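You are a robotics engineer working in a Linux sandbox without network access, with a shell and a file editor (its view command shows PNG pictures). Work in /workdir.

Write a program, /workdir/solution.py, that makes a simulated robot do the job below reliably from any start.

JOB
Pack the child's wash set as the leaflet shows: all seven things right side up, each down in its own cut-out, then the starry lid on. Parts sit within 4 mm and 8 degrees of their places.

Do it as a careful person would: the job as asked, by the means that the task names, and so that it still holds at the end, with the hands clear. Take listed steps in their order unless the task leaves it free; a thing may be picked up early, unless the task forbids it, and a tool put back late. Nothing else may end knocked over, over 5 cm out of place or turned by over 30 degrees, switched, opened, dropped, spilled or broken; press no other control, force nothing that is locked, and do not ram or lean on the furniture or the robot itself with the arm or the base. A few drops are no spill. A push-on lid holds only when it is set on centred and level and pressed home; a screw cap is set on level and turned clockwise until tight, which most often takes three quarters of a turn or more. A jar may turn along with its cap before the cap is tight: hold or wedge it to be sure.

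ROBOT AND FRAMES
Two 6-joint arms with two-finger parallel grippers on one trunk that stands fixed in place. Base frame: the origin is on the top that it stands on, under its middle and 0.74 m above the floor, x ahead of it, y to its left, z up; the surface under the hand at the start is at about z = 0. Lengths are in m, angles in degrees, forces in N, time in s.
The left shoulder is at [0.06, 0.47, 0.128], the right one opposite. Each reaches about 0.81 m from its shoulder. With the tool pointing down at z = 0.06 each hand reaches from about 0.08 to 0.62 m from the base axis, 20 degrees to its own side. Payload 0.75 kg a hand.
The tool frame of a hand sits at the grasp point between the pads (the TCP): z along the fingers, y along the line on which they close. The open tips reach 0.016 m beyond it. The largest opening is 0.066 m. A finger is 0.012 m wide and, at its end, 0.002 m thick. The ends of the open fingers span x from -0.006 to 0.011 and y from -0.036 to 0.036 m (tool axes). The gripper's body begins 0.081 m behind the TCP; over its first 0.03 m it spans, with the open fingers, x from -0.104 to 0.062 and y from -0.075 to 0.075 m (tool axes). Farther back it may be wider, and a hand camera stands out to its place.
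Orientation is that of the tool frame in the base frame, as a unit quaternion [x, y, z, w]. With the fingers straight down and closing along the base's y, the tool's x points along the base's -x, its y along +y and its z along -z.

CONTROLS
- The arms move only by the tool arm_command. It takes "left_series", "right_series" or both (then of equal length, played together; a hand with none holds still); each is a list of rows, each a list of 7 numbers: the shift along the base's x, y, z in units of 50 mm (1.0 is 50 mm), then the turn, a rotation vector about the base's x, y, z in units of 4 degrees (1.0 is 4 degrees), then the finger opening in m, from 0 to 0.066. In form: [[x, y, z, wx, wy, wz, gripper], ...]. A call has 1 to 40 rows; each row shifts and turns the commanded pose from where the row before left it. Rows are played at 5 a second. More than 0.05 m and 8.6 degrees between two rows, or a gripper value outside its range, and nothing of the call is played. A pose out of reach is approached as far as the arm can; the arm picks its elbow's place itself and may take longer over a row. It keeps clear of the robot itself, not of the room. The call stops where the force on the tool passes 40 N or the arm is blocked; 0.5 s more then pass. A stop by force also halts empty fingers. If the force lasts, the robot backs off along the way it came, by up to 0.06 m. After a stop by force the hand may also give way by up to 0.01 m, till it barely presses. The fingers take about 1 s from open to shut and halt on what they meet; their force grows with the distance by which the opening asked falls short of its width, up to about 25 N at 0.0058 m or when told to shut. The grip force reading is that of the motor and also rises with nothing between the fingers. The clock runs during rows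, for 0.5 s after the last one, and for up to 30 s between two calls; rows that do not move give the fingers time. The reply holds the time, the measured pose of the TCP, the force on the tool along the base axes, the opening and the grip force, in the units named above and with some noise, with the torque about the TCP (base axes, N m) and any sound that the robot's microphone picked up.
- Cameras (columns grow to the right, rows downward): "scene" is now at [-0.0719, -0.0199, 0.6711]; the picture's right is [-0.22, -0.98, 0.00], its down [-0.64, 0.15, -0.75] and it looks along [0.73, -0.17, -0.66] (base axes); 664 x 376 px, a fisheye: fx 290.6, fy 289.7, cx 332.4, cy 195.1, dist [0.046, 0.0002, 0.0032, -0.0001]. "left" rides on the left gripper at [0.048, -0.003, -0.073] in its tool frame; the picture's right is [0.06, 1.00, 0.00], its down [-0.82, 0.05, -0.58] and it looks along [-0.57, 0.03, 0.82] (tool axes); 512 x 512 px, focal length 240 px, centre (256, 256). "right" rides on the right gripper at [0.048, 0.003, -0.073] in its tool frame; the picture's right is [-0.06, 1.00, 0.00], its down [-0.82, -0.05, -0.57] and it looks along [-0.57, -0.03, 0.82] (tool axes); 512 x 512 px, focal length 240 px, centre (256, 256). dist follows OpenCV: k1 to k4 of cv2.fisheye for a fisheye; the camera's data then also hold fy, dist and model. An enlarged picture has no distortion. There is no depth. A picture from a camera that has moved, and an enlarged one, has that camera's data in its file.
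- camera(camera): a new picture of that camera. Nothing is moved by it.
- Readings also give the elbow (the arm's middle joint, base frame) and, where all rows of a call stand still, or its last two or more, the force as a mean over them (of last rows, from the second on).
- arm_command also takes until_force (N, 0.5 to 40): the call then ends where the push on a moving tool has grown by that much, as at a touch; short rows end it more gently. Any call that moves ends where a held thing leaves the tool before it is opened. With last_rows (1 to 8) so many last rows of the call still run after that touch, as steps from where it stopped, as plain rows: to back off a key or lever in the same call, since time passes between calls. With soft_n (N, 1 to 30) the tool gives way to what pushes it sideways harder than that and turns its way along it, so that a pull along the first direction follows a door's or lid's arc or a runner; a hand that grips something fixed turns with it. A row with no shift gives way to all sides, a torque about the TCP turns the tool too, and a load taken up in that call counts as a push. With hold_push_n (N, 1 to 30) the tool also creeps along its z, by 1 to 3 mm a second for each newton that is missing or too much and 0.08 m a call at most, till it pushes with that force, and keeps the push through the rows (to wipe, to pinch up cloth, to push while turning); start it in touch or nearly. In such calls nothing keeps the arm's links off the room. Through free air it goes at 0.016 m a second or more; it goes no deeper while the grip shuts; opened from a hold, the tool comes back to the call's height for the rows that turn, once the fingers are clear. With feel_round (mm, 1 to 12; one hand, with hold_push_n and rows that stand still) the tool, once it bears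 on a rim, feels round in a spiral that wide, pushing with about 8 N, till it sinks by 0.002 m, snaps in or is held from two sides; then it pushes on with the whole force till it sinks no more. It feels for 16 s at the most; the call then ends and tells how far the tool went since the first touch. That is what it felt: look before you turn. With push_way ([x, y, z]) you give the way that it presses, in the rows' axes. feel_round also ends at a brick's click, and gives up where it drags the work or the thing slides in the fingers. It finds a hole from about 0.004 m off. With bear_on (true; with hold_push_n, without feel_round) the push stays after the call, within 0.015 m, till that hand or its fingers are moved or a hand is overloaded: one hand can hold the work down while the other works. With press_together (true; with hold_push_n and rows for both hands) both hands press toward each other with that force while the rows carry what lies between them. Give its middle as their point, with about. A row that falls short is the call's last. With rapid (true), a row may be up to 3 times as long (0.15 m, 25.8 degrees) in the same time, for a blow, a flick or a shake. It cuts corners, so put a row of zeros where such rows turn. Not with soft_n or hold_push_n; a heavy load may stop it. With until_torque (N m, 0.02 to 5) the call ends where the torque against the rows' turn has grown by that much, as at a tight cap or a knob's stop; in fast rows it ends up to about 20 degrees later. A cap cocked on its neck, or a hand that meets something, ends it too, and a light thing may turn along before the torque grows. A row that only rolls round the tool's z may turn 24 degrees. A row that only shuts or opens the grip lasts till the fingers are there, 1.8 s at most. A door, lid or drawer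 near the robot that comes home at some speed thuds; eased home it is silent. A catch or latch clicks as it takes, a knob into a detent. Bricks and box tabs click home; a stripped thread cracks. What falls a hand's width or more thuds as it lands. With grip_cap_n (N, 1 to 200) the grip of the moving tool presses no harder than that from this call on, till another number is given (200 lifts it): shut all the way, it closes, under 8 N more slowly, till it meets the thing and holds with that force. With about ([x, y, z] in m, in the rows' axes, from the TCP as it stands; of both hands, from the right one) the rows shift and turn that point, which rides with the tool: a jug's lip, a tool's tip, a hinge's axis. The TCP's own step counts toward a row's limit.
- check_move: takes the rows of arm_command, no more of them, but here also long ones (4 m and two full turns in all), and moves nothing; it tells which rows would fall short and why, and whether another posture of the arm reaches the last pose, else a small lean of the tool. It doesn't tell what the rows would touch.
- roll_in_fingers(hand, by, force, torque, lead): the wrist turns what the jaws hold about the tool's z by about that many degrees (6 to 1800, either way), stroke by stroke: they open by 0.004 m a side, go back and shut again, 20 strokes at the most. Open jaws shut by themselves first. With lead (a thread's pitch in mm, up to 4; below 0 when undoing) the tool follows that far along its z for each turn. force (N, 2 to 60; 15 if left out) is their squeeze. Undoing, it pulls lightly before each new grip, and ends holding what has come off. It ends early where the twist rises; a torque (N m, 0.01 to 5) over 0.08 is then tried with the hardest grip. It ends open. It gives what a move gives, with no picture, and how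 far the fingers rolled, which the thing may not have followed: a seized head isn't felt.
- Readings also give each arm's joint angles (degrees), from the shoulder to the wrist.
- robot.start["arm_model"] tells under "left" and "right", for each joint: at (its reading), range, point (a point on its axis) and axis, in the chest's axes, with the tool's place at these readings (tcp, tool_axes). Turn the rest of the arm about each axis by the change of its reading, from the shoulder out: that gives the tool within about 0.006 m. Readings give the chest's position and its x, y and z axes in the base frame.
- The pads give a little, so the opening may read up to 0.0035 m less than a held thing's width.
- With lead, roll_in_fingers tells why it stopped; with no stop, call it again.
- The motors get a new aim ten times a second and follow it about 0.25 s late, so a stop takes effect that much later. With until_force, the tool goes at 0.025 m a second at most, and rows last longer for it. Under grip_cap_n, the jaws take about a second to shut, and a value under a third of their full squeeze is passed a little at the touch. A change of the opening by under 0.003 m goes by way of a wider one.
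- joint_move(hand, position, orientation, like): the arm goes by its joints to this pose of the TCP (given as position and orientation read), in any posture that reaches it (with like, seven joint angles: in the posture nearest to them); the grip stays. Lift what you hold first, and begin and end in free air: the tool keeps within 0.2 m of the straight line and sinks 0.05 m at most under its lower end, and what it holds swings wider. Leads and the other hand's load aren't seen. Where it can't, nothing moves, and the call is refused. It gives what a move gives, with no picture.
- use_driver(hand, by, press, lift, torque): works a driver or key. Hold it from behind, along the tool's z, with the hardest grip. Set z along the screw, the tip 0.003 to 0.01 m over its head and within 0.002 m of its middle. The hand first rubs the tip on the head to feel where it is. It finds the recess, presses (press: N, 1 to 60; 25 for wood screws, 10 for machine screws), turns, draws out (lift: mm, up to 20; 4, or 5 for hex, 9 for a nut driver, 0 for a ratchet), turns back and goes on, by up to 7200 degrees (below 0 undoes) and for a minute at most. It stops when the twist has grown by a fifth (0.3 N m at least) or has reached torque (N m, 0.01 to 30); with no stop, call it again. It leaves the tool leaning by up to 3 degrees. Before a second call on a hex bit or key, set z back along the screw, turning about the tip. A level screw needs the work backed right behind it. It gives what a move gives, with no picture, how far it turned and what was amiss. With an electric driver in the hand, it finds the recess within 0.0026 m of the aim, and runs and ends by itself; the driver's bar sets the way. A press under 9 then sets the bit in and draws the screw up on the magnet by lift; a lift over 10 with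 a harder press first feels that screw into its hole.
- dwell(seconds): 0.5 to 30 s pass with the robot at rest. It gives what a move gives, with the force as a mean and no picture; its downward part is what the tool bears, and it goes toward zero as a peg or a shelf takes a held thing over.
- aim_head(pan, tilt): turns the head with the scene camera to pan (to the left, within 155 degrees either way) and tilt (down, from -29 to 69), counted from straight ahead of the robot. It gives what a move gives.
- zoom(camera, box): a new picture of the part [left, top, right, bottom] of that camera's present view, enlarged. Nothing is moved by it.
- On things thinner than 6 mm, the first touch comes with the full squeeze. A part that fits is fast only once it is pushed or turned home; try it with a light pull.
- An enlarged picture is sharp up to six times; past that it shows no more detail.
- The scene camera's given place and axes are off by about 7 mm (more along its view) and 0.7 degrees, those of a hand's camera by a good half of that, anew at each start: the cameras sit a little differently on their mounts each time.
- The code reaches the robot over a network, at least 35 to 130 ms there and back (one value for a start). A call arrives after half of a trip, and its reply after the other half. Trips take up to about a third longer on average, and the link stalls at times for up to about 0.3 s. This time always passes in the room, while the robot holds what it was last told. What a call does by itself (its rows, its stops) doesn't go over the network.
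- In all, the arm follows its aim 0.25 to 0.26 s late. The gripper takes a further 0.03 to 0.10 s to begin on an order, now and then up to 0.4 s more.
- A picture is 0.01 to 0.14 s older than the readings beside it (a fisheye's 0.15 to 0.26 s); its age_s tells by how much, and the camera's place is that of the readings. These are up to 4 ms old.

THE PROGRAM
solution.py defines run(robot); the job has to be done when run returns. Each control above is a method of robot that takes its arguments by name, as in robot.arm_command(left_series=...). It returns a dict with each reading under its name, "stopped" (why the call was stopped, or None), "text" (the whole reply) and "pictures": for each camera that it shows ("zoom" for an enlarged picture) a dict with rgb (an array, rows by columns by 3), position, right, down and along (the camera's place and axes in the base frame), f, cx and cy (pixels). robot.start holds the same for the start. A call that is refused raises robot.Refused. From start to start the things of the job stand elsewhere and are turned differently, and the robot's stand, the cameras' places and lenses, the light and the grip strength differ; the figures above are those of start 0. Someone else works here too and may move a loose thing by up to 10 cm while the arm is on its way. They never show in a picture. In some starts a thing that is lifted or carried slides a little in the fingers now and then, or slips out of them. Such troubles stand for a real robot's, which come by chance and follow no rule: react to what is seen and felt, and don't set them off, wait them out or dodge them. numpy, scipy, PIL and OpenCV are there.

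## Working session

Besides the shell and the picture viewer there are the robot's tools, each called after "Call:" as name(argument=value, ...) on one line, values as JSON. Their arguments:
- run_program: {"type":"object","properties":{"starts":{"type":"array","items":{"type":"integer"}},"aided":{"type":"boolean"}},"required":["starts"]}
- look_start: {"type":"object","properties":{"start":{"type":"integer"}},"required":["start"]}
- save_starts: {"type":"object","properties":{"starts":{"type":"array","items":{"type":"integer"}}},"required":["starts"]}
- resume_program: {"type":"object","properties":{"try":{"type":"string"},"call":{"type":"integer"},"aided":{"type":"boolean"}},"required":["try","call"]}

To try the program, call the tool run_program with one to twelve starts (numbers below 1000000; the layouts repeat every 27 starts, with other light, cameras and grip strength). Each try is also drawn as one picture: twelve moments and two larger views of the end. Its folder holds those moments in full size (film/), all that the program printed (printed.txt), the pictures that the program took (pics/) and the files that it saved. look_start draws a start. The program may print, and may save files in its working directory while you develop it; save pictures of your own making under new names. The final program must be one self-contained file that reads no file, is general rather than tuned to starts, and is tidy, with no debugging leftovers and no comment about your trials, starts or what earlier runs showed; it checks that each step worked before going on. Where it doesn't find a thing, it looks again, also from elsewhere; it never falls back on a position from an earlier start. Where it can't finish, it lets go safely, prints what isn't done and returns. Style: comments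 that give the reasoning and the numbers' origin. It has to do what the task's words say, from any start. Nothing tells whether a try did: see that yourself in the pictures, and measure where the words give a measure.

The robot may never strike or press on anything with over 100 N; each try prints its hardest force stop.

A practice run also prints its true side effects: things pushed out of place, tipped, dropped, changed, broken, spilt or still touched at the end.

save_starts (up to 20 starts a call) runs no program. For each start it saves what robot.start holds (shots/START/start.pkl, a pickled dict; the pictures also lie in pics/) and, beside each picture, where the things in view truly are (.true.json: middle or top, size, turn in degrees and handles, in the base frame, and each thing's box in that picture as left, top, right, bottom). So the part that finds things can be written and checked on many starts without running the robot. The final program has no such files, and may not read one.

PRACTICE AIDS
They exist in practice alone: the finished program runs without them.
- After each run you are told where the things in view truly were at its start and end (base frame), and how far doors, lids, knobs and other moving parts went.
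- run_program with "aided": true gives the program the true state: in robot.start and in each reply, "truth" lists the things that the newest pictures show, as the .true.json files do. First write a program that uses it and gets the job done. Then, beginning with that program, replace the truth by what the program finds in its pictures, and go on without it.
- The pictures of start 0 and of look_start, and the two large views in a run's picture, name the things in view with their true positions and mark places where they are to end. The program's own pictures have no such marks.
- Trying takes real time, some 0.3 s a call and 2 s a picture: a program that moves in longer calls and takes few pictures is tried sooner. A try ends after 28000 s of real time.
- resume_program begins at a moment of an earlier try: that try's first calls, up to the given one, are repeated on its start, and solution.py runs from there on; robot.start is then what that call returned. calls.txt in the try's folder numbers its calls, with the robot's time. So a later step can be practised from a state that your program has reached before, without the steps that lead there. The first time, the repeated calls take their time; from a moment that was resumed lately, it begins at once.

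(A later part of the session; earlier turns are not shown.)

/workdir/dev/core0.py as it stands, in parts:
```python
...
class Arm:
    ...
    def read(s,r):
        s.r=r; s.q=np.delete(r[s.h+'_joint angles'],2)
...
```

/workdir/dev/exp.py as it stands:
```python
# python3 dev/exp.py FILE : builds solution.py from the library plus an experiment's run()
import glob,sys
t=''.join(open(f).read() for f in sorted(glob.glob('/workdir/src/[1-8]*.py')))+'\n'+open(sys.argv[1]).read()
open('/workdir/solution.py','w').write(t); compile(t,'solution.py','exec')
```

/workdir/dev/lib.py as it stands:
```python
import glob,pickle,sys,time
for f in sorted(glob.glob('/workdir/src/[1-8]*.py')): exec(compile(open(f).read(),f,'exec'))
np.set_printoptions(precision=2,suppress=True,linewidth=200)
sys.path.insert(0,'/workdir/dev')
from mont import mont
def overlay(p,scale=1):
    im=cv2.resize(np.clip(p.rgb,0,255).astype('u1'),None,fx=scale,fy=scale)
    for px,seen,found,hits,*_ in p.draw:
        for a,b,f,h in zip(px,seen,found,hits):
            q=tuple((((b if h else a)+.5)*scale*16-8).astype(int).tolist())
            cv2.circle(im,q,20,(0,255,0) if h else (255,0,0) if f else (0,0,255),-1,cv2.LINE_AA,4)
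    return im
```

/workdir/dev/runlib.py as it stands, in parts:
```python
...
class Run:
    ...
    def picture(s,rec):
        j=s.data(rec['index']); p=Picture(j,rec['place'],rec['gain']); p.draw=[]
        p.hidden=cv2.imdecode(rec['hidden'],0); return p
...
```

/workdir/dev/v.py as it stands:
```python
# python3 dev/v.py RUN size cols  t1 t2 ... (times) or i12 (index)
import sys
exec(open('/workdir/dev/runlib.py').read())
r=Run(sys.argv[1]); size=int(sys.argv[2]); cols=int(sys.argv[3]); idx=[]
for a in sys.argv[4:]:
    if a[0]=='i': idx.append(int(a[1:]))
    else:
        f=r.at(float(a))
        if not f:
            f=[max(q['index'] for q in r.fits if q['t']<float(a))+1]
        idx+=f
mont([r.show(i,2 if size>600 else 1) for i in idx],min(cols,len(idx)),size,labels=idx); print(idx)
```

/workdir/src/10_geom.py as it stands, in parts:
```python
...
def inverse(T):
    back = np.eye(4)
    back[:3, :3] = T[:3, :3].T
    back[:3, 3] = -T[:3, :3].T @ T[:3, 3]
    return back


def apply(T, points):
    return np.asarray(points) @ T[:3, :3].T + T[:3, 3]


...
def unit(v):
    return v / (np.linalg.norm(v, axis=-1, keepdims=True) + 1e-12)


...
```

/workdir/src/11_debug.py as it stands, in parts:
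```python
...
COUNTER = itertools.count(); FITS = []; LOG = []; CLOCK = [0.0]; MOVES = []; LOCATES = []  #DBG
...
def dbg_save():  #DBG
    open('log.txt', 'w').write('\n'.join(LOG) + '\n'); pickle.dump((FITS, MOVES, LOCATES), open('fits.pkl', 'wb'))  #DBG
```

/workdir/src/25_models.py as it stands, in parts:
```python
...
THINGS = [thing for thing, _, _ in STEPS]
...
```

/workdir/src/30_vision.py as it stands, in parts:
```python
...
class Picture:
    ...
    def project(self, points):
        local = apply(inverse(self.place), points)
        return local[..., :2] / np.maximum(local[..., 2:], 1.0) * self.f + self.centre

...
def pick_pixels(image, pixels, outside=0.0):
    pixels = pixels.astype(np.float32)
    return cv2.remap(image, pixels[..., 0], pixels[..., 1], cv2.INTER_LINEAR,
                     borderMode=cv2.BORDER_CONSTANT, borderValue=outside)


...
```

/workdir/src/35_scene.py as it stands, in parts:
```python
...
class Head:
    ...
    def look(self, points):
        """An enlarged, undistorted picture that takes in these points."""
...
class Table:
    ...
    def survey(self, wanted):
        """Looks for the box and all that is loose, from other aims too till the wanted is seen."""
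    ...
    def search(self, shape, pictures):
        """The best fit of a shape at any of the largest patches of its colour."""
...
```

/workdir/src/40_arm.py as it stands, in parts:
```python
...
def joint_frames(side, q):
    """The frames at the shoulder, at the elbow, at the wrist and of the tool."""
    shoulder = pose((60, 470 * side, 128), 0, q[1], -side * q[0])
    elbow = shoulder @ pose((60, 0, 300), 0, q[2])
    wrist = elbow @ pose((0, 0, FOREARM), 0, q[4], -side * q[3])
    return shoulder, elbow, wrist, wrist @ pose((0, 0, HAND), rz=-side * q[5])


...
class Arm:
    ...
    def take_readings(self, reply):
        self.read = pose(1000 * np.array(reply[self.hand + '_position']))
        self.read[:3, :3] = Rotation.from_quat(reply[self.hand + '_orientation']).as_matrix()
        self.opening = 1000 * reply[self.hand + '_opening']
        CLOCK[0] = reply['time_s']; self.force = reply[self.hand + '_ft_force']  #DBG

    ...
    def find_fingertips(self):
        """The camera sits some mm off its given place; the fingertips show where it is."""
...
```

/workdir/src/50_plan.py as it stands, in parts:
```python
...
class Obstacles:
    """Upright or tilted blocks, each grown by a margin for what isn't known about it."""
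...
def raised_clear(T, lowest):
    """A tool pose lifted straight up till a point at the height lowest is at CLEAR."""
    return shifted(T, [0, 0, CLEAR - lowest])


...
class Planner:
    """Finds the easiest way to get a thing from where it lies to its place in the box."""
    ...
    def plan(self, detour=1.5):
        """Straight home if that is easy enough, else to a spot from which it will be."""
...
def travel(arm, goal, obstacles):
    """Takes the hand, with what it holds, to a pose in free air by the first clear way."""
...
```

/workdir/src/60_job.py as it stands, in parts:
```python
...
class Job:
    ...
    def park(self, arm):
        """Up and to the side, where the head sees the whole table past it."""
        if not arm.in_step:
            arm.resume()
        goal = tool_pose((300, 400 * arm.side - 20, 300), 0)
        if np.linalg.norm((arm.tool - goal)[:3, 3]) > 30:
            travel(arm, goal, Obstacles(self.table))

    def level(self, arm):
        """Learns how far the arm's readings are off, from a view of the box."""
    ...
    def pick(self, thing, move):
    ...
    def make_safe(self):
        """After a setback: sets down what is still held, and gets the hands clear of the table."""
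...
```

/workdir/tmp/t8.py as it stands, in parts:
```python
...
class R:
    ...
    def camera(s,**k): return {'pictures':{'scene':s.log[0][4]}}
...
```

```bash
cd /workdir && cat > tmp/m5.py <<'EOF'
exec(open('/workdir/dev/runlib.py').read())
rows=[]
for k,d in enumerate(sorted(glob.glob('/workdir/runs/011_*'))):
    moves=pickle.load(open(d+'/fits.pkl','rb'))[1]
    for (t,hand,start,path,cmd,end,fw,bw,way,free,force) in moves:
        if not free: continue
        side=1 if hand=='left' else -1
        sh,el,wr,tl=joint_frames(side,end)
        u=unit((wr[:3,3]-sh[:3,3])*[1,1,0])
        h=lambda T:(T[:3,3]-sh[:3,3])@u
        rows.append(np.r_[k,side,cmd-end,way,end-start,h(el),h(wr),h(tl),len(path),end])
R=np.array(rows); print(R.shape)
for j in range(6):
    lead=R[:,2+j]; way=R[:,8+j]; mv=R[:,14+j]; he,hw,ht=R[:,20:23].T
    ok=(abs(mv)>0.08)&(way!=0)&((np.sign(mv)==way)|(R[:,23]>3))
    X=np.c_[np.ones(len(R)),way,he/300,(hw-he)/300,(ht-hw)/300,way*he/300,way*(hw-he)/300,way*(ht-hw)/300]
    c=np.linalg.lstsq(X[ok],lead[ok],rcond=None)[0]; res=lead-X@c
    c0=np.linalg.lstsq(X[ok,:2],lead[ok],rcond=None)[0]
    print('joint',j,ok.sum(),'coef',c,'res',res[ok].std().round(3),'plain',c0,(lead-X[:,:2]@c0)[ok].std().round(3))
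    # per run and arm
    out=[];rr=[]
    for k in range(12):
        for s in (1,-1):
            m=ok&(R[:,0]==k)&(R[:,1]==s)
            if m.sum()>15:
                cc=np.linalg.lstsq(X[m,:2],res[m],rcond=None)[0]; out.append(cc); rr+=list(res[m]-X[m,:2]@cc)
    print('    per-run sd of offset/band',np.std(out,0),'left over',np.std(rr).round(3))
    for lo,hi in((0.08,0.3),(0.3,1),(1,4),(4,200)):
        m=ok&(abs(mv)>lo)&(abs(mv)<=hi); print('      size',lo,hi,m.sum(),'mean res*way %.2f sd %.2f'%((res*way)[m].mean(),res[m].std()))
EOF
python3 tmp/m5.py
```

```text
(2661, 30)
joint 0 1452 coef [ 0.12  0.35  0.05 -0.17 -0.13 -0.06 -0.03 -0.05] res 0.156 plain [-0.02  0.28] 0.16
    per-run sd of offset/band [0.06 0.05] left over 0.132
      size 0.08 0.3 839 mean res*way 0.01 sd 0.12
      size 0.3 1 251 mean res*way -0.02 sd 0.14
      size 1 4 23 mean res*way -0.10 sd 0.23
      size 4 200 339 mean res*way -0.01 sd 0.22
joint 1 1786 coef [ 0.14  0.14 -1.02 -0.71  0.2   0.33  0.36  0.01] res 0.282 plain [-1.15  0.67] 0.481
    per-run sd of offset/band [0.13 0.04] left over 0.248
      size 0.08 0.3 647 mean res*way -0.02 sd 0.25
      size 0.3 1 505 mean res*way -0.06 sd 0.30
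      size 1 4 244 mean res*way 0.07 sd 0.29
      size 4 200 390 mean res*way 0.06 sd 0.29
joint 2 2049 coef [ 0.01  0.68  0.1  -0.61 -0.86 -0.29 -0.23  0.16] res 0.511 plain [-0.5   0.29] 0.528
    per-run sd of offset/band [0.26 0.07] left over 0.417
      size 0.08 0.3 561 mean res*way 0.01 sd 0.40
      size 0.3 1 747 mean res*way -0.13 sd 0.48
      size 1 4 283 mean res*way 0.04 sd 0.60
      size 4 200 458 mean res*way 0.18 sd 0.59
joint 3 615 coef [-0.14  0.54 -0.03  0.22 -0.24  0.09 -0.5   0.21] res 0.188 plain [0.04 0.12] 0.194
    per-run sd of offset/band [0.06 0.04] left over 0.178
      size 0.08 0.3 121 mean res*way -0.02 sd 0.16
      size 0.3 1 249 mean res*way -0.02 sd 0.19
      size 1 4 153 mean res*way 0.03 sd 0.21
      size 4 200 92 mean res*way 0.02 sd 0.17
joint 4 720 coef [ 0.64  1.13 -0.01 -0.63 -0.14  0.13 -1.02  0.36] res 0.371 plain [-0.01  0.21] 0.375
    per-run sd of offset/band [0.14 0.05] left over 0.324
      size 0.08 0.3 4 mean res*way -0.18 sd 0.27
      size 0.3 1 24 mean res*way 0.13 sd 0.37
      size 1 4 146 mean res*way 0.05 sd 0.38
      size 4 200 546 mean res*way -0.02 sd 0.37
joint 5 1624 coef [ 0.38 -0.01  0.02 -0.39  0.   -0.07  0.36 -0.1 ] res 0.242 plain [0.02 0.29] 0.244
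    per-run sd of offset/band [0.09 0.04] left over 0.216
      size 0.08 0.3 492 mean res*way 0.06 sd 0.20
      size 0.3 1 678 mean res*way -0.06 sd 0.24
      size 1 4 113 mean res*way -0.05 sd 0.33
      size 4 200 340 mean res*way 0.04 sd 0.26
```

```bash
cd /workdir && cat > dev/stat.py <<'EOF'
# python3 dev/stat.py RUNPREFIX : per insertion: looks, lowerings, nudges, misfit at lowering
import sys,glob,re
for d in sorted(glob.glob('/workdir/runs/'+sys.argv[1]+'*'),key=lambda s:int(s.split('start')[-1])):
    out=[];cur=None
    for l in open(d+'/log.txt'):
        w=l.split()
        if len(w)<2: continue
        if w[1]=='MOVE':
            cur=dict(n=w[2][:5]+('' if 'True' in l else '*')+('R' if ' right ' in l else ''),looks=0,low=[],nud=0,last=0); out.append(cur)
        elif cur is None: continue
        elif w[1]=='lined': cur['looks']+=1; cur['last']=float(w[2])
        elif w[1]=='lowered': cur['low'].append('%.1f>%.0f'%(cur['last'],float(w[2])))
        elif w[1]=='settle': cur['nud']+=1
        elif w[1]=='SETBACK': cur['low'].append('!')
    print(d.split('/')[-1],' | '.join('%s %d/%d %s'%(c['n'],c['looks'],c['nud'],','.join(c['low'])) for c in out))
EOF
python3 dev/stat.py 011
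```

```text
011_start0 tooth 7/38 1.9>4 | balm* 0/4  | balmR 4/20 0.7>5 | tooth 3/20 0.7>3 | shamp* 0/8  | shampR 6/29 1.0>2 | soap 6/27 0.2>1 | cream 6/40 0.4>3 | bathR 6/31 0.9>1 | lidR 6/35 0.8>5
011_start1 tooth 2/12 0.2>2 | balm 4/18 0.6>1 | tooth 3/22 0.6>1 | shamp 2/16 0.4>2 | soap 7/38 1.9>4 | cream 0/4 !,!,!,!,!,!
011_start2 tooth 7/39 0.6>1 | balm 2/13 0.6>5 | tooth 6/29 0.8>2 | shamp 1/8 0.5>3 | soap 2/11 0.1>2 | cream 3/15 0.0>1 | bath 2/16 0.1>3 | lidR 6/35 0.8>4
011_start3 tooth 2/12 0.4>1 | balm 6/25 0.9>4 | tooth 2/7 0.3>2 | shamp 2/11 0.6>3 | soap 7/37 1.5>3 | cream 7/37 2.1>0 | bath 4/18 0.7>2 | lidR 3/22 0.3>8
011_start4 tooth 0/2 ! | tooth 3/24 0.5>2 | balm 4/19 0.6>1 | tooth 1/7 0.3>3 | shamp 3/18 0.5>1 | soap 1/12 0.4>5 | cream 4/30 0.6>2 | bath* 0/7  | bathR 4/27 0.6>4 | lidR 2/14 0.4>3
011_start5 tooth 1/5 0.3>2 | balm 3/18 0.6>1 | tooth 4/19 0.1>3 | shamp 1/9 0.3>0 | soap 2/13 0.4>2 | cream 4/18 0.7>2 | bath 1/6 0.5>1 | lidR 5/25 0.7>2
011_start6 tooth 1/5 0.3>5 | balm 4/22 0.3>2 | tooth 2/17 0.6>4 | shamp 4/29 0.7>4 | soap 2/14 0.6>4 | cream 3/17 0.6>4 | bathR 3/22 0.2>2 | lidR 4/20 0.8>5
011_start7 tooth* 0/6  | toothR 2/11 0.5>1 | balm 2/10 0.1>2 | tooth 2/11 0.5>6 | shamp 16/84 0.6>9,0.6>8,0.7>8,0.5>8,0.6>9,! | shamp 17/83 0.5>8,0.7>9,0.7>9,0.1>8,0.2>8,! | shamp 13/69 0.5>8,0.2>9,0.2>8,0.7>8,0.3>8,! | shamp 12/64 0.8>8,0.4>8,0.4>8,0.2>8,0.6>8,! | shamp 8/40 0.2>8,0.4>8,0.3>8,0.5>8,0.3>8,! | shamp 22/108 0.5>8,0.5>8,0.5>8,0.6>8,0.6>8,!
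011_start8 tooth 6/33 0.6>6 | balm 2/10 0.5>1 | tooth 8/44 2.1>10,0.5>4 | shamp 7/40 1.4>2 | soap 7/37 1.6>3 | cream 1/7 0.4>4 | bath 3/21 0.6>1 | lidR 4/19 0.1>4,!,!,!,!,!,!
011_start9 tooth 2/15 0.3>5 | balm 5/30 0.7>0 | tooth 2/14 0.5>-0 | shamp 35/169 1.8>9,1.0>9,0.9>9,1.8>9,0.5>1,! | shamp 0/0 ! | shamp 0/0 ! | shamp 0/0 ! | shamp 0/0 ! | shamp 0/0 !
011_start10 tooth 6/33 0.7>1 | balmR 5/34 0.8>2 | tooth* 0/5  | toothR 1/9 0.4>1 | shamp* 0/3  | shampR 5/26 0.8>4 | soap* 0/12  | soapR 4/21 0.5>2 | cream 4/25 0.1>5 | bath* 0/11  | bathR 7/39 0.8>1 | lidR 3/16 0.5>9,!,!,!,!,!,!
011_start11 tooth 0/0 ! | tooth 0/0 ! | tooth 0/0 ! | tooth 0/0 ! | tooth 0/0 ! | tooth 0/0 !
```

```bash
cd /workdir && grep -v -E "settle|search" runs/011_start8/log.txt | grep -A30 "MOVE lid" | cut -c1-200| head -28; grep -v -E "settle|search" runs/011_start10/log.txt | grep -A30 "MOVE lid" | cut -c1-200 | head -24
```

```text
 442.5 MOVE lid right 0.06 True lean 0.00 opening 47
 442.5 travel right [334.3 -308.1 111.0] via None gap 48.70 of 8 rows 14
 446.6 sight lid 0.86 0.96 156 [1.7 4.1 0.8 1.0 -0.2 -0.4]
 448.4 track lid 0.96 132 [0.3 -0.6 0.1 -0.0 -0.0 -0.2]
 449.8 track lid 0.92 87 [0.6 -0.7 0.2 -0.1 -0.0 -0.2]
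 451.4 gripped lid 31.00 [0.5 -0.5 -0.8 0.1 0.1 -0.1]
 453.3 travel right [243.7 51.4 111.8] via None gap 15.68 of 8 rows 18
 457.8 lid 0.98 137 [1.7 -0.2 3.3 -0.3 -0.0 -0.2] box 1.00 62 [0.2 -0.2 0.0 0.0 -0.0 0.0]
 463.2 lid 0.98 142 [0.2 0.8 0.2 -0.0 0.1 0.0] box 1.00 63 [-1.1 -0.1 0.0 0.0 -0.0 0.3]
 463.2   lined 1.76 [1.3 -0.1 2.8 -0.1 0.4 -0.2]
 468.7 lid 0.98 142 [0.4 -0.2 -0.2 0.0 -0.2 0.1] box 1.00 63 [-0.0 0.0 0.0 0.0 -0.0 0.0]
 468.7   lined 0.85 [0.8 -0.3 0.5 0.1 0.2 0.0]
 474.4 lid 0.98 142 [-0.0 -0.1 0.3 -0.1 0.1 0.1] box 1.00 61 [-0.0 -0.0 0.0 0.0 -0.0 -0.0]
 474.4   lined 1.85 [-1.8 0.4 -0.3 0.1 -0.1 0.0]
 476.6 lid 0.98 144 [-0.3 0.1 -0.3 0.0 0.1 -0.1] box 1.00 62 [-0.0 -0.0 0.0 0.0 -0.0 -0.0]
 476.6   lined 0.15 [-0.1 0.1 -0.2 0.0 -0.8 -0.0]
 478.9 lid 0.98 135 [0.1 -0.2 -0.3 -0.1 0.4 0.1] box 0.98 53 [0.0 -0.3 0.0 0.0 0.0 0.1]
 478.9   lowered 4.40 [3.1 -0.2 2.4 -0.0 0.8 -0.1] [-5.8, -14.8, 2.0]
 484.4 travel right [300.0 -420.0 300.0] via None gap 15.65 of 8 rows 24
 490.1 lid seat 0.47 0.00 [6.4 4.4 3.5 -3.5 0.0 0.0]
 490.1 SETBACK the lid isn't down on the box
 490.1 SETBACK I can't see the lid
 490.1 SETBACK I can't see the lid
 490.1 SETBACK I can't see the lid
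 490.1 SETBACK I can't see the lid
 490.1 SETBACK I can't see the lid
 558.4 MOVE lid right 0.03 True lean 0.00 opening 47
 558.4 travel right [347.3 -398.5 111.0] via None gap 46.38 of 8 rows 8
 562.5 sight lid 0.82 0.96 188 [1.5 -6.5 2.6 -1.8 0.5 0.9]
 564.1 track lid 0.96 129 [-0.2 1.3 0.2 0.1 0.1 0.4]
 565.5 track lid 0.95 97 [-0.2 0.7 -0.0 0.1 0.2 0.2]
 567.0 gripped lid 30.60 [0.2 1.1 -0.9 0.2 -0.0 0.1]
 568.8 travel right [373.0 -72.4 111.9] via None gap 14.60 of 8 rows 15
 572.7 lid 0.99 169 [-1.3 0.3 2.7 0.3 0.6 -0.1] box 0.92 48 [0.0 0.0 -0.0 0.0 -0.0 -0.0]
 577.0 lid 0.97 166 [0.6 0.1 0.6 0.1 -0.3 -0.1] box 0.94 49 [0.1 -0.0 -0.0 0.0 -0.0 -0.0]
 577.0   lined 1.04 [1.0 0.4 4.0 0.3 -0.2 -0.0]
 582.4 lid 0.99 173 [-0.2 0.4 -0.7 -0.2 0.1 -0.0] box 0.94 47 [0.0 0.0 -0.0 0.0 -0.0 -0.0]
 582.4   lined 2.98 [2.6 1.7 -0.4 0.7 -0.8 -0.2]
 588.8 lid 0.98 166 [0.7 -0.3 0.1 -0.0 0.0 -0.1] box 0.94 46 [0.2 0.1 -0.0 0.0 -0.0 0.0]
 588.8   lined 0.53 [0.5 -0.4 -1.2 0.3 -0.5 -0.0]
 591.0 lid 0.81 173 [-0.7 -0.1 0.1 -0.4 0.5 -0.1] box 1.00 45 [-0.0 0.1 -0.0 0.0 -0.0 0.0]
 591.0   lowered 8.52 [0.6 1.3 4.5 -1.0 0.9 -0.0] [-8.9, -11.2, 1.5]
 595.3 travel right [300.0 -420.0 300.0] via None gap 18.44 of 8 rows 18
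 599.7 lid seat 0.56 1.00 [5.0 -1.5 -5.6 0.4 -0.9 0.4]
 599.7 SETBACK the lid isn't down on the box
 599.7 SETBACK I can't see the lid
 599.7 SETBACK I can't see the lid
 599.7 SETBACK I can't see the lid
 599.7 SETBACK I can't see the lid
 599.7 SETBACK I can't see the lid
```

```bash
cd /workdir && python3 dev/v.py 011_start8 500 2 478.9 490.1 && cp tmp/a.png tmp/b.png && python3 dev/v.py 011_start10 500 2 591.0 599.7 && python3 -c "
import cv2,numpy as np
a=cv2.imread('tmp/a.png');b=cv2.imread('tmp/b.png');print(a.shape,b.shape)
cv2.imwrite('tmp/a.png',np.vstack([b[:500,:1000],a[:500,:1000]]))"; tail -30 runs/011_start8/printed.txt | cut -c1-200
```

```text
[115, 116, 117, 118, 120, 121, 123, 124, 126, 127, 129, 130, 132, 133, 135, 136, 138, 139, 141, 142, 144, 145, 147, 148, 150, 151, 153, 154, 156, 157, 159, 160, 162, 163, 165, 166, 168, 169, 171, 172, 174, 175]
[138, 139, 140, 141, 143, 144, 146, 147, 149, 150, 152, 153, 155, 156, 158, 159, 161, 162, 164, 165, 167, 168, 170, 171, 173, 174, 176, 177, 179, 180, 182, 183, 185, 186, 188, 189, 191, 192, 194, 195, 197, 198]
(10500, 1000, 3) (10500, 1000, 3)
Setback: the lid isn't down on the box.
Setback: I can't see the lid.
Setback: I can't see the lid.
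Setback: I can't see the lid.
Setback: I can't see the lid.
Setback: I can't see the lid.
Not done: lid.
time 490.1
```

View /workdir/tmp/a.png

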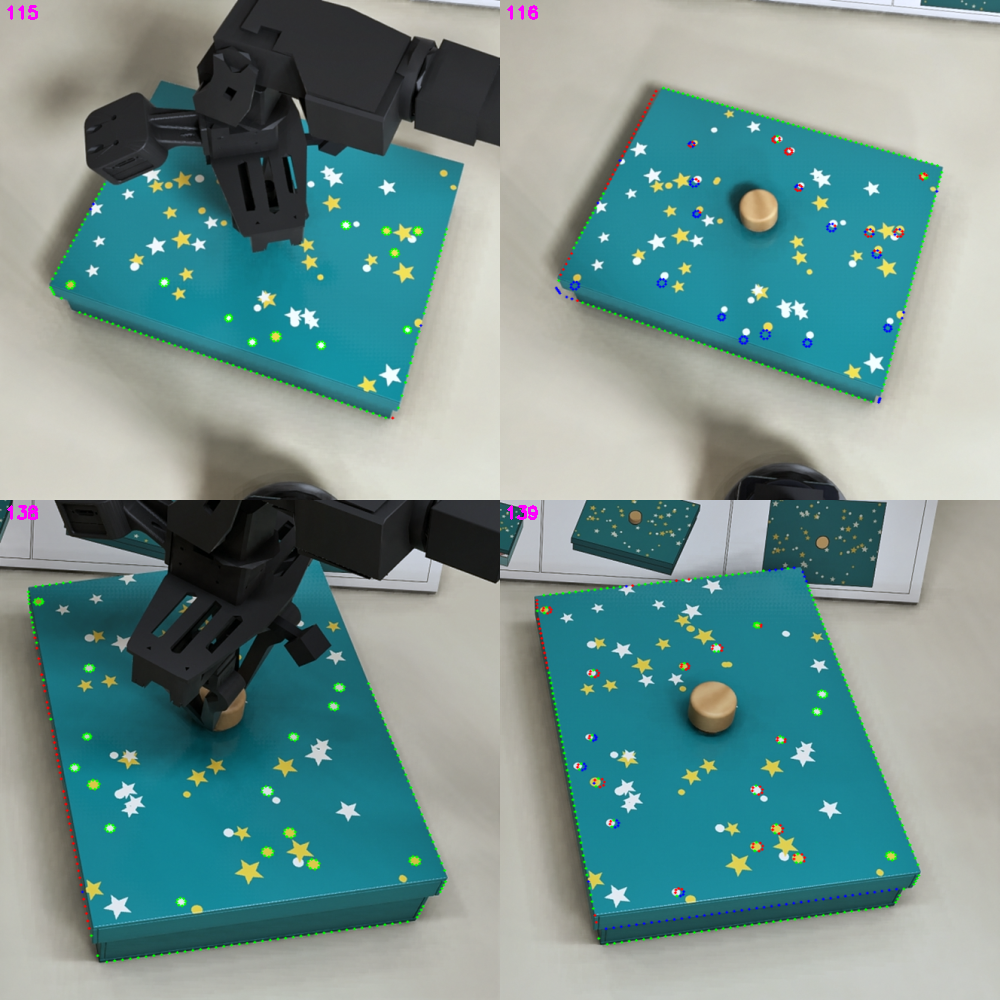

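```bash
cd /workdir && ls runs/011_start1/film; grep -n -E "^ *(27[5-9]|28[0-9]|29[0-9])" runs/011_start1/calls.txt | head -5; tail -45 runs/011_start1/calls.txt | head -24 | cut -c1-200; python3 - <<'EOF'
import glob,re
for d in sorted(glob.glob('/workdir/runs/01[1-3]_*')+glob.glob('/workdir/runs/009_*')):
    for l in open(d+'/log.txt'):
        m=re.search(r'(held|lid) (.*?)\[(.*?)\]',l)
        if m and ' seat' not in l and 'search' not in l and 'MOVE' not in l and 'sight' not in l and 'track' not in l and 'gripped' not in l:
            v=[float(x) for x in m.group(3).split()]
            if len(v)==6 and (max(map(abs,v[:3]))>3.5 or max(map(abs,v[3:5]))>3.5): print(d[-11:],l.strip()[:110])
EOF
```

```text
00_0s.png
01_34s.png
02_73s.png
03_96s.png
04_141s.png
05_198s.png
06_279s.png
07_319s.png
08_335s.png
09_343s.png
10_351s.png
11_356s.png
275:275 326.7 s zoom
276:276 326.8 s zoom
277:277 329.5 s aim_head
278:278 329.7 s camera
279:279 329.8 s zoom
276 326.8 s zoom
277 329.5 s aim_head
278 329.7 s camera
279 329.8 s zoom
280 330.0 s zoom
281 332.1 s aim_head
282 332.2 s camera
283 332.3 s zoom
284 332.5 s zoom
285 334.5 s aim_head
286 334.6 s camera
287 334.8 s zoom
288 335.0 s zoom
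289 336.9 s aim_head
290 337.0 s camera
291 337.2 s zoom
292 337.3 s zoom
293 340.1 s aim_head
294 340.2 s camera
295 340.3 s zoom
296 340.5 s zoom
297 342.6 s aim_head
298 342.7 s camera
299 342.8 s zoom
/011_start0 170.2 held balm tin 0.95 20 [-1.4 -0.2 -0.2 -0.7 8.1 0.1] sd [1.4 0.8 1.2 3.3 3.5 3.0] 32.30
/011_start2 120.2 held balm tin 0.77 17 [-0.9 1.3 0.5 5.6 3.3 -0.3] sd [1.1 1.2 1.1 3.5 3.6 3.1] 32.50
/011_start3 104.1 held balm tin 0.90 19 [0.3 0.3 -1.0 4.3 -2.4 0.0] sd [1.1 1.4 1.2 3.9 3.4 3.1] 32.00
/011_start3 405.6 lid 1.00 210 [-0.4 1.4 -4.8 0.2 -0.8 -0.1] box 1.00 43 [0.1 0.2 -0.0 0.0 -0.0 0.0]
/011_start4 334.8 held bath boat 0.99 85 [-1.3 0.3 -4.9 0.9 3.3 -0.2] sd [0.1 0.1 0.1 0.2 0.2 0.1] 34.80
/011_start6 385.8 lid 0.97 165 [-1.7 0.3 5.7 0.2 -0.4 -0.1] box 1.00 71 [-0.1 0.3 -0.0 0.0 -0.0 0.0]
/011_start7 74.0 held toothbrush carton 0.95 109 [-5.7 -0.1 -11.7 0.4 14.9 -0.4] sd [0.1 0.1 0.3 0.4 0.2 0.0] 20.50
/011_start7 215.0 held shampoo 0.92 109 [0.5 0.0 -4.5 0.1 -1.3 0.1] sd [0.1 0.2 0.2 0.4 0.2 0.1] 39.10
/011_start7 555.8 held shampoo 0.88 106 [2.1 0.1 -4.7 0.5 -3.5 0.3] sd [0.1 0.1 0.1 0.3 0.2 0.1] 39.40
/011_start7 850.5 held shampoo 0.98 103 [-0.8 0.1 -0.4 0.3 4.0 0.2] sd [0.1 0.1 0.2 0.4 0.3 0.1] 39.20Traceback (most recent call last):
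  File "<stdin>", line 3, in <module>
FileNotFoundError: [Errno 2] No such file or directory: '/workdir/runs/012_start9/log.txt'
```

```bash
cd /workdir && python3 - <<'EOF'
exec(open('/workdir/dev/runlib.py').read())
r=Run('011_start1/')  if False else Run.__new__(Run)
import glob,os
d='/workdir/runs/011_start1'
fs=sorted(glob.glob(d+'/pics/*.png'),key=lambda f:int(os.path.basename(f).split('_')[0]))
print([os.path.basename(f) for f in fs[-75:-55]])
EOF
sed -n 235,252p runs/011_start1/calls.txt; grep -n "296\.\|297\.\|294\." runs/011_start1/calls.txt
```

```text
['201_left.png', '208_zoom.png', '215_zoom.png', '221_zoom.png', '229_zoom.png', '235_zoom.png', '241_zoom.png', '249_zoom.png', '251_zoom.png', '255_zoom.png', '258_zoom.png', '259_zoom.png', '261_zoom.png', '265_zoom.png', '267_zoom.png', '271_zoom.png', '277_zoom.png', '278_zoom.png', '280_scene.png', '281_zoom.png']
235 292.7 s arm_command
236 294.5 s arm_command
237 294.6 s zoom
238 297.5 s arm_command
239 298.4 s joint_move
240 299.6 s arm_command
241 301.1 s arm_command
242 305.8 s arm_command
243 305.9 s zoom
244 306.0 s zoom
245 308.6 s aim_head
246 308.7 s camera
247 308.8 s zoom
248 309.0 s zoom
249 311.2 s aim_head
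250 311.4 s camera
251 311.5 s zoom
252 311.6 s zoom
236:236 294.5 s arm_command
237:237 294.6 s zoom
238:238 297.5 s arm_command
```

View /workdir/runs/011_start1/film/11_356s.png

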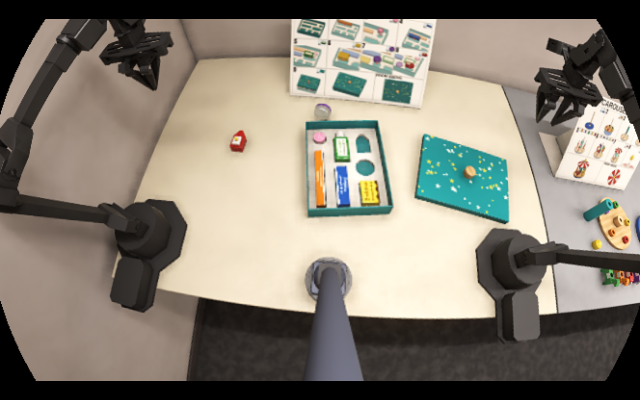

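```bash
cd /workdir && cat > tmp/s1.py <<'EOF'
exec(open('/workdir/dev/runlib.py').read())
ims=[];lab=[]
for k in range(12):
    r=Run.__new__(Run); d='/workdir/runs/011_start%d'%k
    r.dir=d; r.fits,r.moves,r.locates=pickle.load(open(d+'/fits.pkl','rb'))
    r.files=[f for f in sorted(glob.glob(d+'/pics/*.png'),key=lambda f:int(os.path.basename(f).split('_')[0])) if not os.path.basename(f).startswith('000_')]
    recs=[f for f in r.fits if f['name']=='shampoo']
    scene=[f for f in recs if f['place'][2,3]>500]; hand=[f for f in recs if f['place'][2,3]<500]
    for group in (scene,hand):
        if not group: ims.append(np.zeros((140,260,3),'u1')); continue
        rec=max([f for f in group if f['index']==group[0]['index']],key=lambda f:f['share'])
        p=r.picture(rec)
        x,y=np.meshgrid(np.arange(-75,55,.5)+10,np.arange(35,-35,-.5))
        pts=apply(rec['result'],np.stack([x,y,x*0+26],-1))
        ims.append(np.clip(pick_pixels(p.rgb,p.project(pts)),0,255).astype('u1'))
rows=[np.hstack(ims[i:i+4]) for i in range(0,24,4)]
Image.fromarray(np.vstack(rows)).save('/workdir/tmp/a.png')
EOF
python3 tmp/s1.py
```

```text
(no output)
```

View /workdir/tmp/a.png

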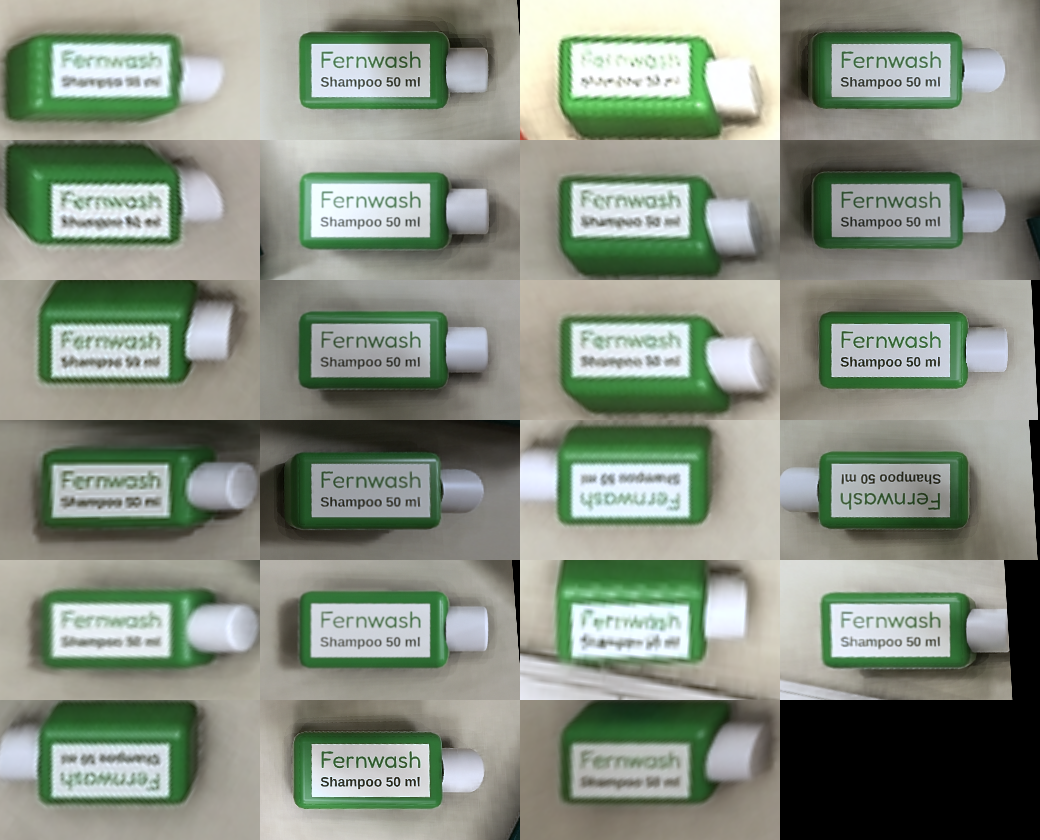

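```bash
cd /workdir && cat > tmp/m6.py <<'EOF'
exec(open('/workdir/dev/runlib.py').read())
from scipy.optimize import minimize
seqs=[]
for d in sorted(glob.glob('/workdir/runs/011_*')):
    moves=pickle.load(open(d+'/fits.pkl','rb'))[1]
    for h in ('left','right'):
        s=[(cmd-end,way,end-start,end,free,len(path),(fw*(way>0)+bw*(way<0))) for (t,hand,start,path,cmd,end,fw,bw,way,free,force) in moves if hand==h]
        seqs.append(s)
def feats(q):
    r=np.radians(q); return (60*np.cos(r[1])+300*np.sin(r[1])+300*np.sin(r[1]+r[2]))/500, np.sin(r[1]+r[2]), np.sin(r[1]+r[2]+r[4])
for j in range(6):
    data=[[(l[j],w[j],m[j],*feats(q),free,n,old[j],abs(m).max()) for l,w,m,q,free,n,old in s] for s in seqs]
    def err(p,ret=False):
        a,b,c,e,g,g2,f=p; out=[];old_=[]
        for s in data:
            bias=0;prevbig=True
            for l,w,m,reach,fore,hand,free,n,old,big in s:
                if not free or w==0 or abs(m)<0.05: 
                    continue
                r=l-(a+b*reach+f*hand+w*(c+e*reach)+bias)
                if big<6: out.append(r); old_.append(l-old)
                bias+=(g2 if big>6 else g)*r
        return (np.array(out),np.array(old_)) if ret else np.sqrt(np.mean(np.square(out)))
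    res=minimize(err,[0,0,.3,0,.4,.4,0],method='Powell',options=dict(xtol=.02,ftol=.002))
    o,old=err(res.x,True)
    print(j,'a,b,c,e,g,gbig,f',res.x,'rms %.3f old %.3f'%(res.fun,np.sqrt(np.mean(old**2))),'acf',np.corrcoef(o[1:],o[:-1])[0,1].round(2))
EOF
python3 tmp/m6.py
```

```text
0 a,b,c,e,g,gbig,f [-0.02  0.05  0.3  -0.02  0.14  0.07 -0.06] rms 0.103 old 0.114 acf 0.06
1 a,b,c,e,g,gbig,f [ 1.34 -1.57  0.35  0.38  0.27  0.38  0.67] rms 0.229 old 0.252 acf 0.08
2 a,b,c,e,g,gbig,f [-1.37  0.76  0.35 -0.02  0.22  0.38 -0.65] rms 0.335 old 0.362 acf 0.03
3 a,b,c,e,g,gbig,f [ 0.13 -0.01  0.18 -0.    0.26  0.11  0.11] rms 0.163 old 0.163 acf 0.03
4 a,b,c,e,g,gbig,f [ 0.32 -0.17  0.25  0.03  0.18  0.28  0.08] rms 0.311 old 0.327 acf 0.02
5 a,b,c,e,g,gbig,f [ 0.11 -0.08  0.29 -0.    0.15  0.24 -0.07] rms 0.198 old 0.238 acf 0.01
```

```bash
cd /workdir && cat > tmp/e4.py <<'EOF'
import random
def run(robot):
    job=Job(robot); table=job.table
    rnd=random.Random(int(abs(robot.start['left_position'][0])*1e5))
    try:
        for arm in job.arms:
            job.park(arm); arm.find_fingertips()
        table.survey(THINGS[0])
        for arm in job.arms:
            try: job.level(arm)
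            except Setback as e: print(e)
            job.park(arm)
        for thing in THINGS:
            try:
                table.survey(thing)
                move=Planner(table,job.arms,thing).plan(); arm=move.arm
                job.pick(thing,move)
                real=arm.play
                def play(commands):
                    rows=arm.rows(commands); k=rnd.randrange(len(rows))
                    rows=[r[:6]+[(thing.width+8)/1000 if i>=k else 0.0] for i,r in enumerate(rows)]
                    arm.asked=thing.width+8
                    arm.take_readings(robot.arm_command(**{arm.hand+'_series':rows[:40]})); arm.in_step=False
                    print('DROP',thing.name,k,len(rows),end=' ')
                arm.play=play
                try: travel(arm, raised_clear(move.goal, move.goal[2, 3]) @ inverse(arm.hold), Obstacles(table, [arm.held]))
                finally: arm.play=real
                arm.held=None
                job.park(arm)
                r=robot.camera(camera='scene'); next(COUNTER)
                t=[x for x in r['truth'] if thing.name.split()[-2 if thing.name!='shampoo' else 0] in x['name'] and ('gel' in x['name'])==('gel' in thing.name) and 'cut' not in x['name']]
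                print([{k:v for k,v in x.items() if k not in('box',)} for x in t][:1])
                if t:
                    c=np.array(t[0].get('middle',t[0].get('top')))*1000
                    p=table.head.look(c+np.array([[-90,-90,0],[90,90,0],[90,-90,0],[-90,90,0]]))
                    cv2.imwrite('drop_%s.png'%thing.name.replace(' ','_'),np.clip(p.rgb[...,::-1],0,255).astype('u1'))
            except (Setback,robot.Refused) as e:
                print('setback',thing.name,e); job.make_safe()
                for arm in job.arms: job.park(arm)
    finally:
        dbg_save()
EOF
python3 dev/exp.py tmp/e4.py; head -c 900 shots/3/pics/000_scene.true.json
```

```text
{"time_s": 0.0, "things": [{"name": "wash set box", "centre": [0.211, 0.038, 0.024], "size": [0.266, 0.201, 0.048], "yaw": 13.0, "tilt": 0, "foot_top_z": [0.0, 0.048], "box": [291, 241, 398, 360]}, {"name": "toothbrush carton", "centre": [0.427, 0.299, 0.011], "size": [0.16, 0.022, 0.022], "yaw": -67.0, "tilt": 0, "foot_top_z": [0.0, 0.022], "box": [228, 209, 284, 231]}, {"name": "balm tin", "centre": [0.447, 0.095, 0.011], "size": [0.034, 0.034, 0.022], "yaw": 115.0, "tilt": 0, "foot_top_z": [0.0, 0.022], "box": [319, 213, 332, 227]}, {"name": "tooth gel carton", "centre": [0.336, 0.42, 0.013], "size": [0.108, 0.03, 0.026], "yaw": -84.0, "tilt": 0, "foot_top_z": [0.0, 0.026], "box": [187, 231, 227, 247]}, {"name": "travel shampoo", "centre": [0.331, 0.236, 0.013], "size": [0.096, 0.04, 0.026], "yaw": -94.0, "tilt": 0, "foot_top_z": [0.0, 0.026], "box": [248, 238, 287, 258]}, {"name": "h
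```

```bash
cd /workdir && python3 - <<'EOF'
import json
print([t['name'] for t in json.load(open('shots/3/pics/000_scene.true.json'))['things']])
s=open('tmp/e4.py').read()
s=s.replace("""t=[x for x in r['truth'] if thing.name.split()[-2 if thing.name!='shampoo' else 0] in x['name'] and ('gel' in x['name'])==('gel' in thing.name) and 'cut' not in x['name']]""","""t=[x for x in r['truth'] if x['name'].endswith(thing.name)]""")
s=s.replace("print([{k:v for k,v in x.items() if k not in('box',)} for x in t][:1])","print([(x['centre'],x.get('tilt')) for x in t])")
s=s.replace("t[0].get('middle',t[0].get('top'))","t[0]['centre']")
open('tmp/e4.py','w').write(s)
EOF
python3 dev/exp.py tmp/e4.py
```

```text
['wash set box', 'toothbrush carton', 'balm tin', 'tooth gel carton', 'travel shampoo', 'honey soap carton', 'cream tin', 'bath boat', 'starry lid', 'wash set leaflet']
```

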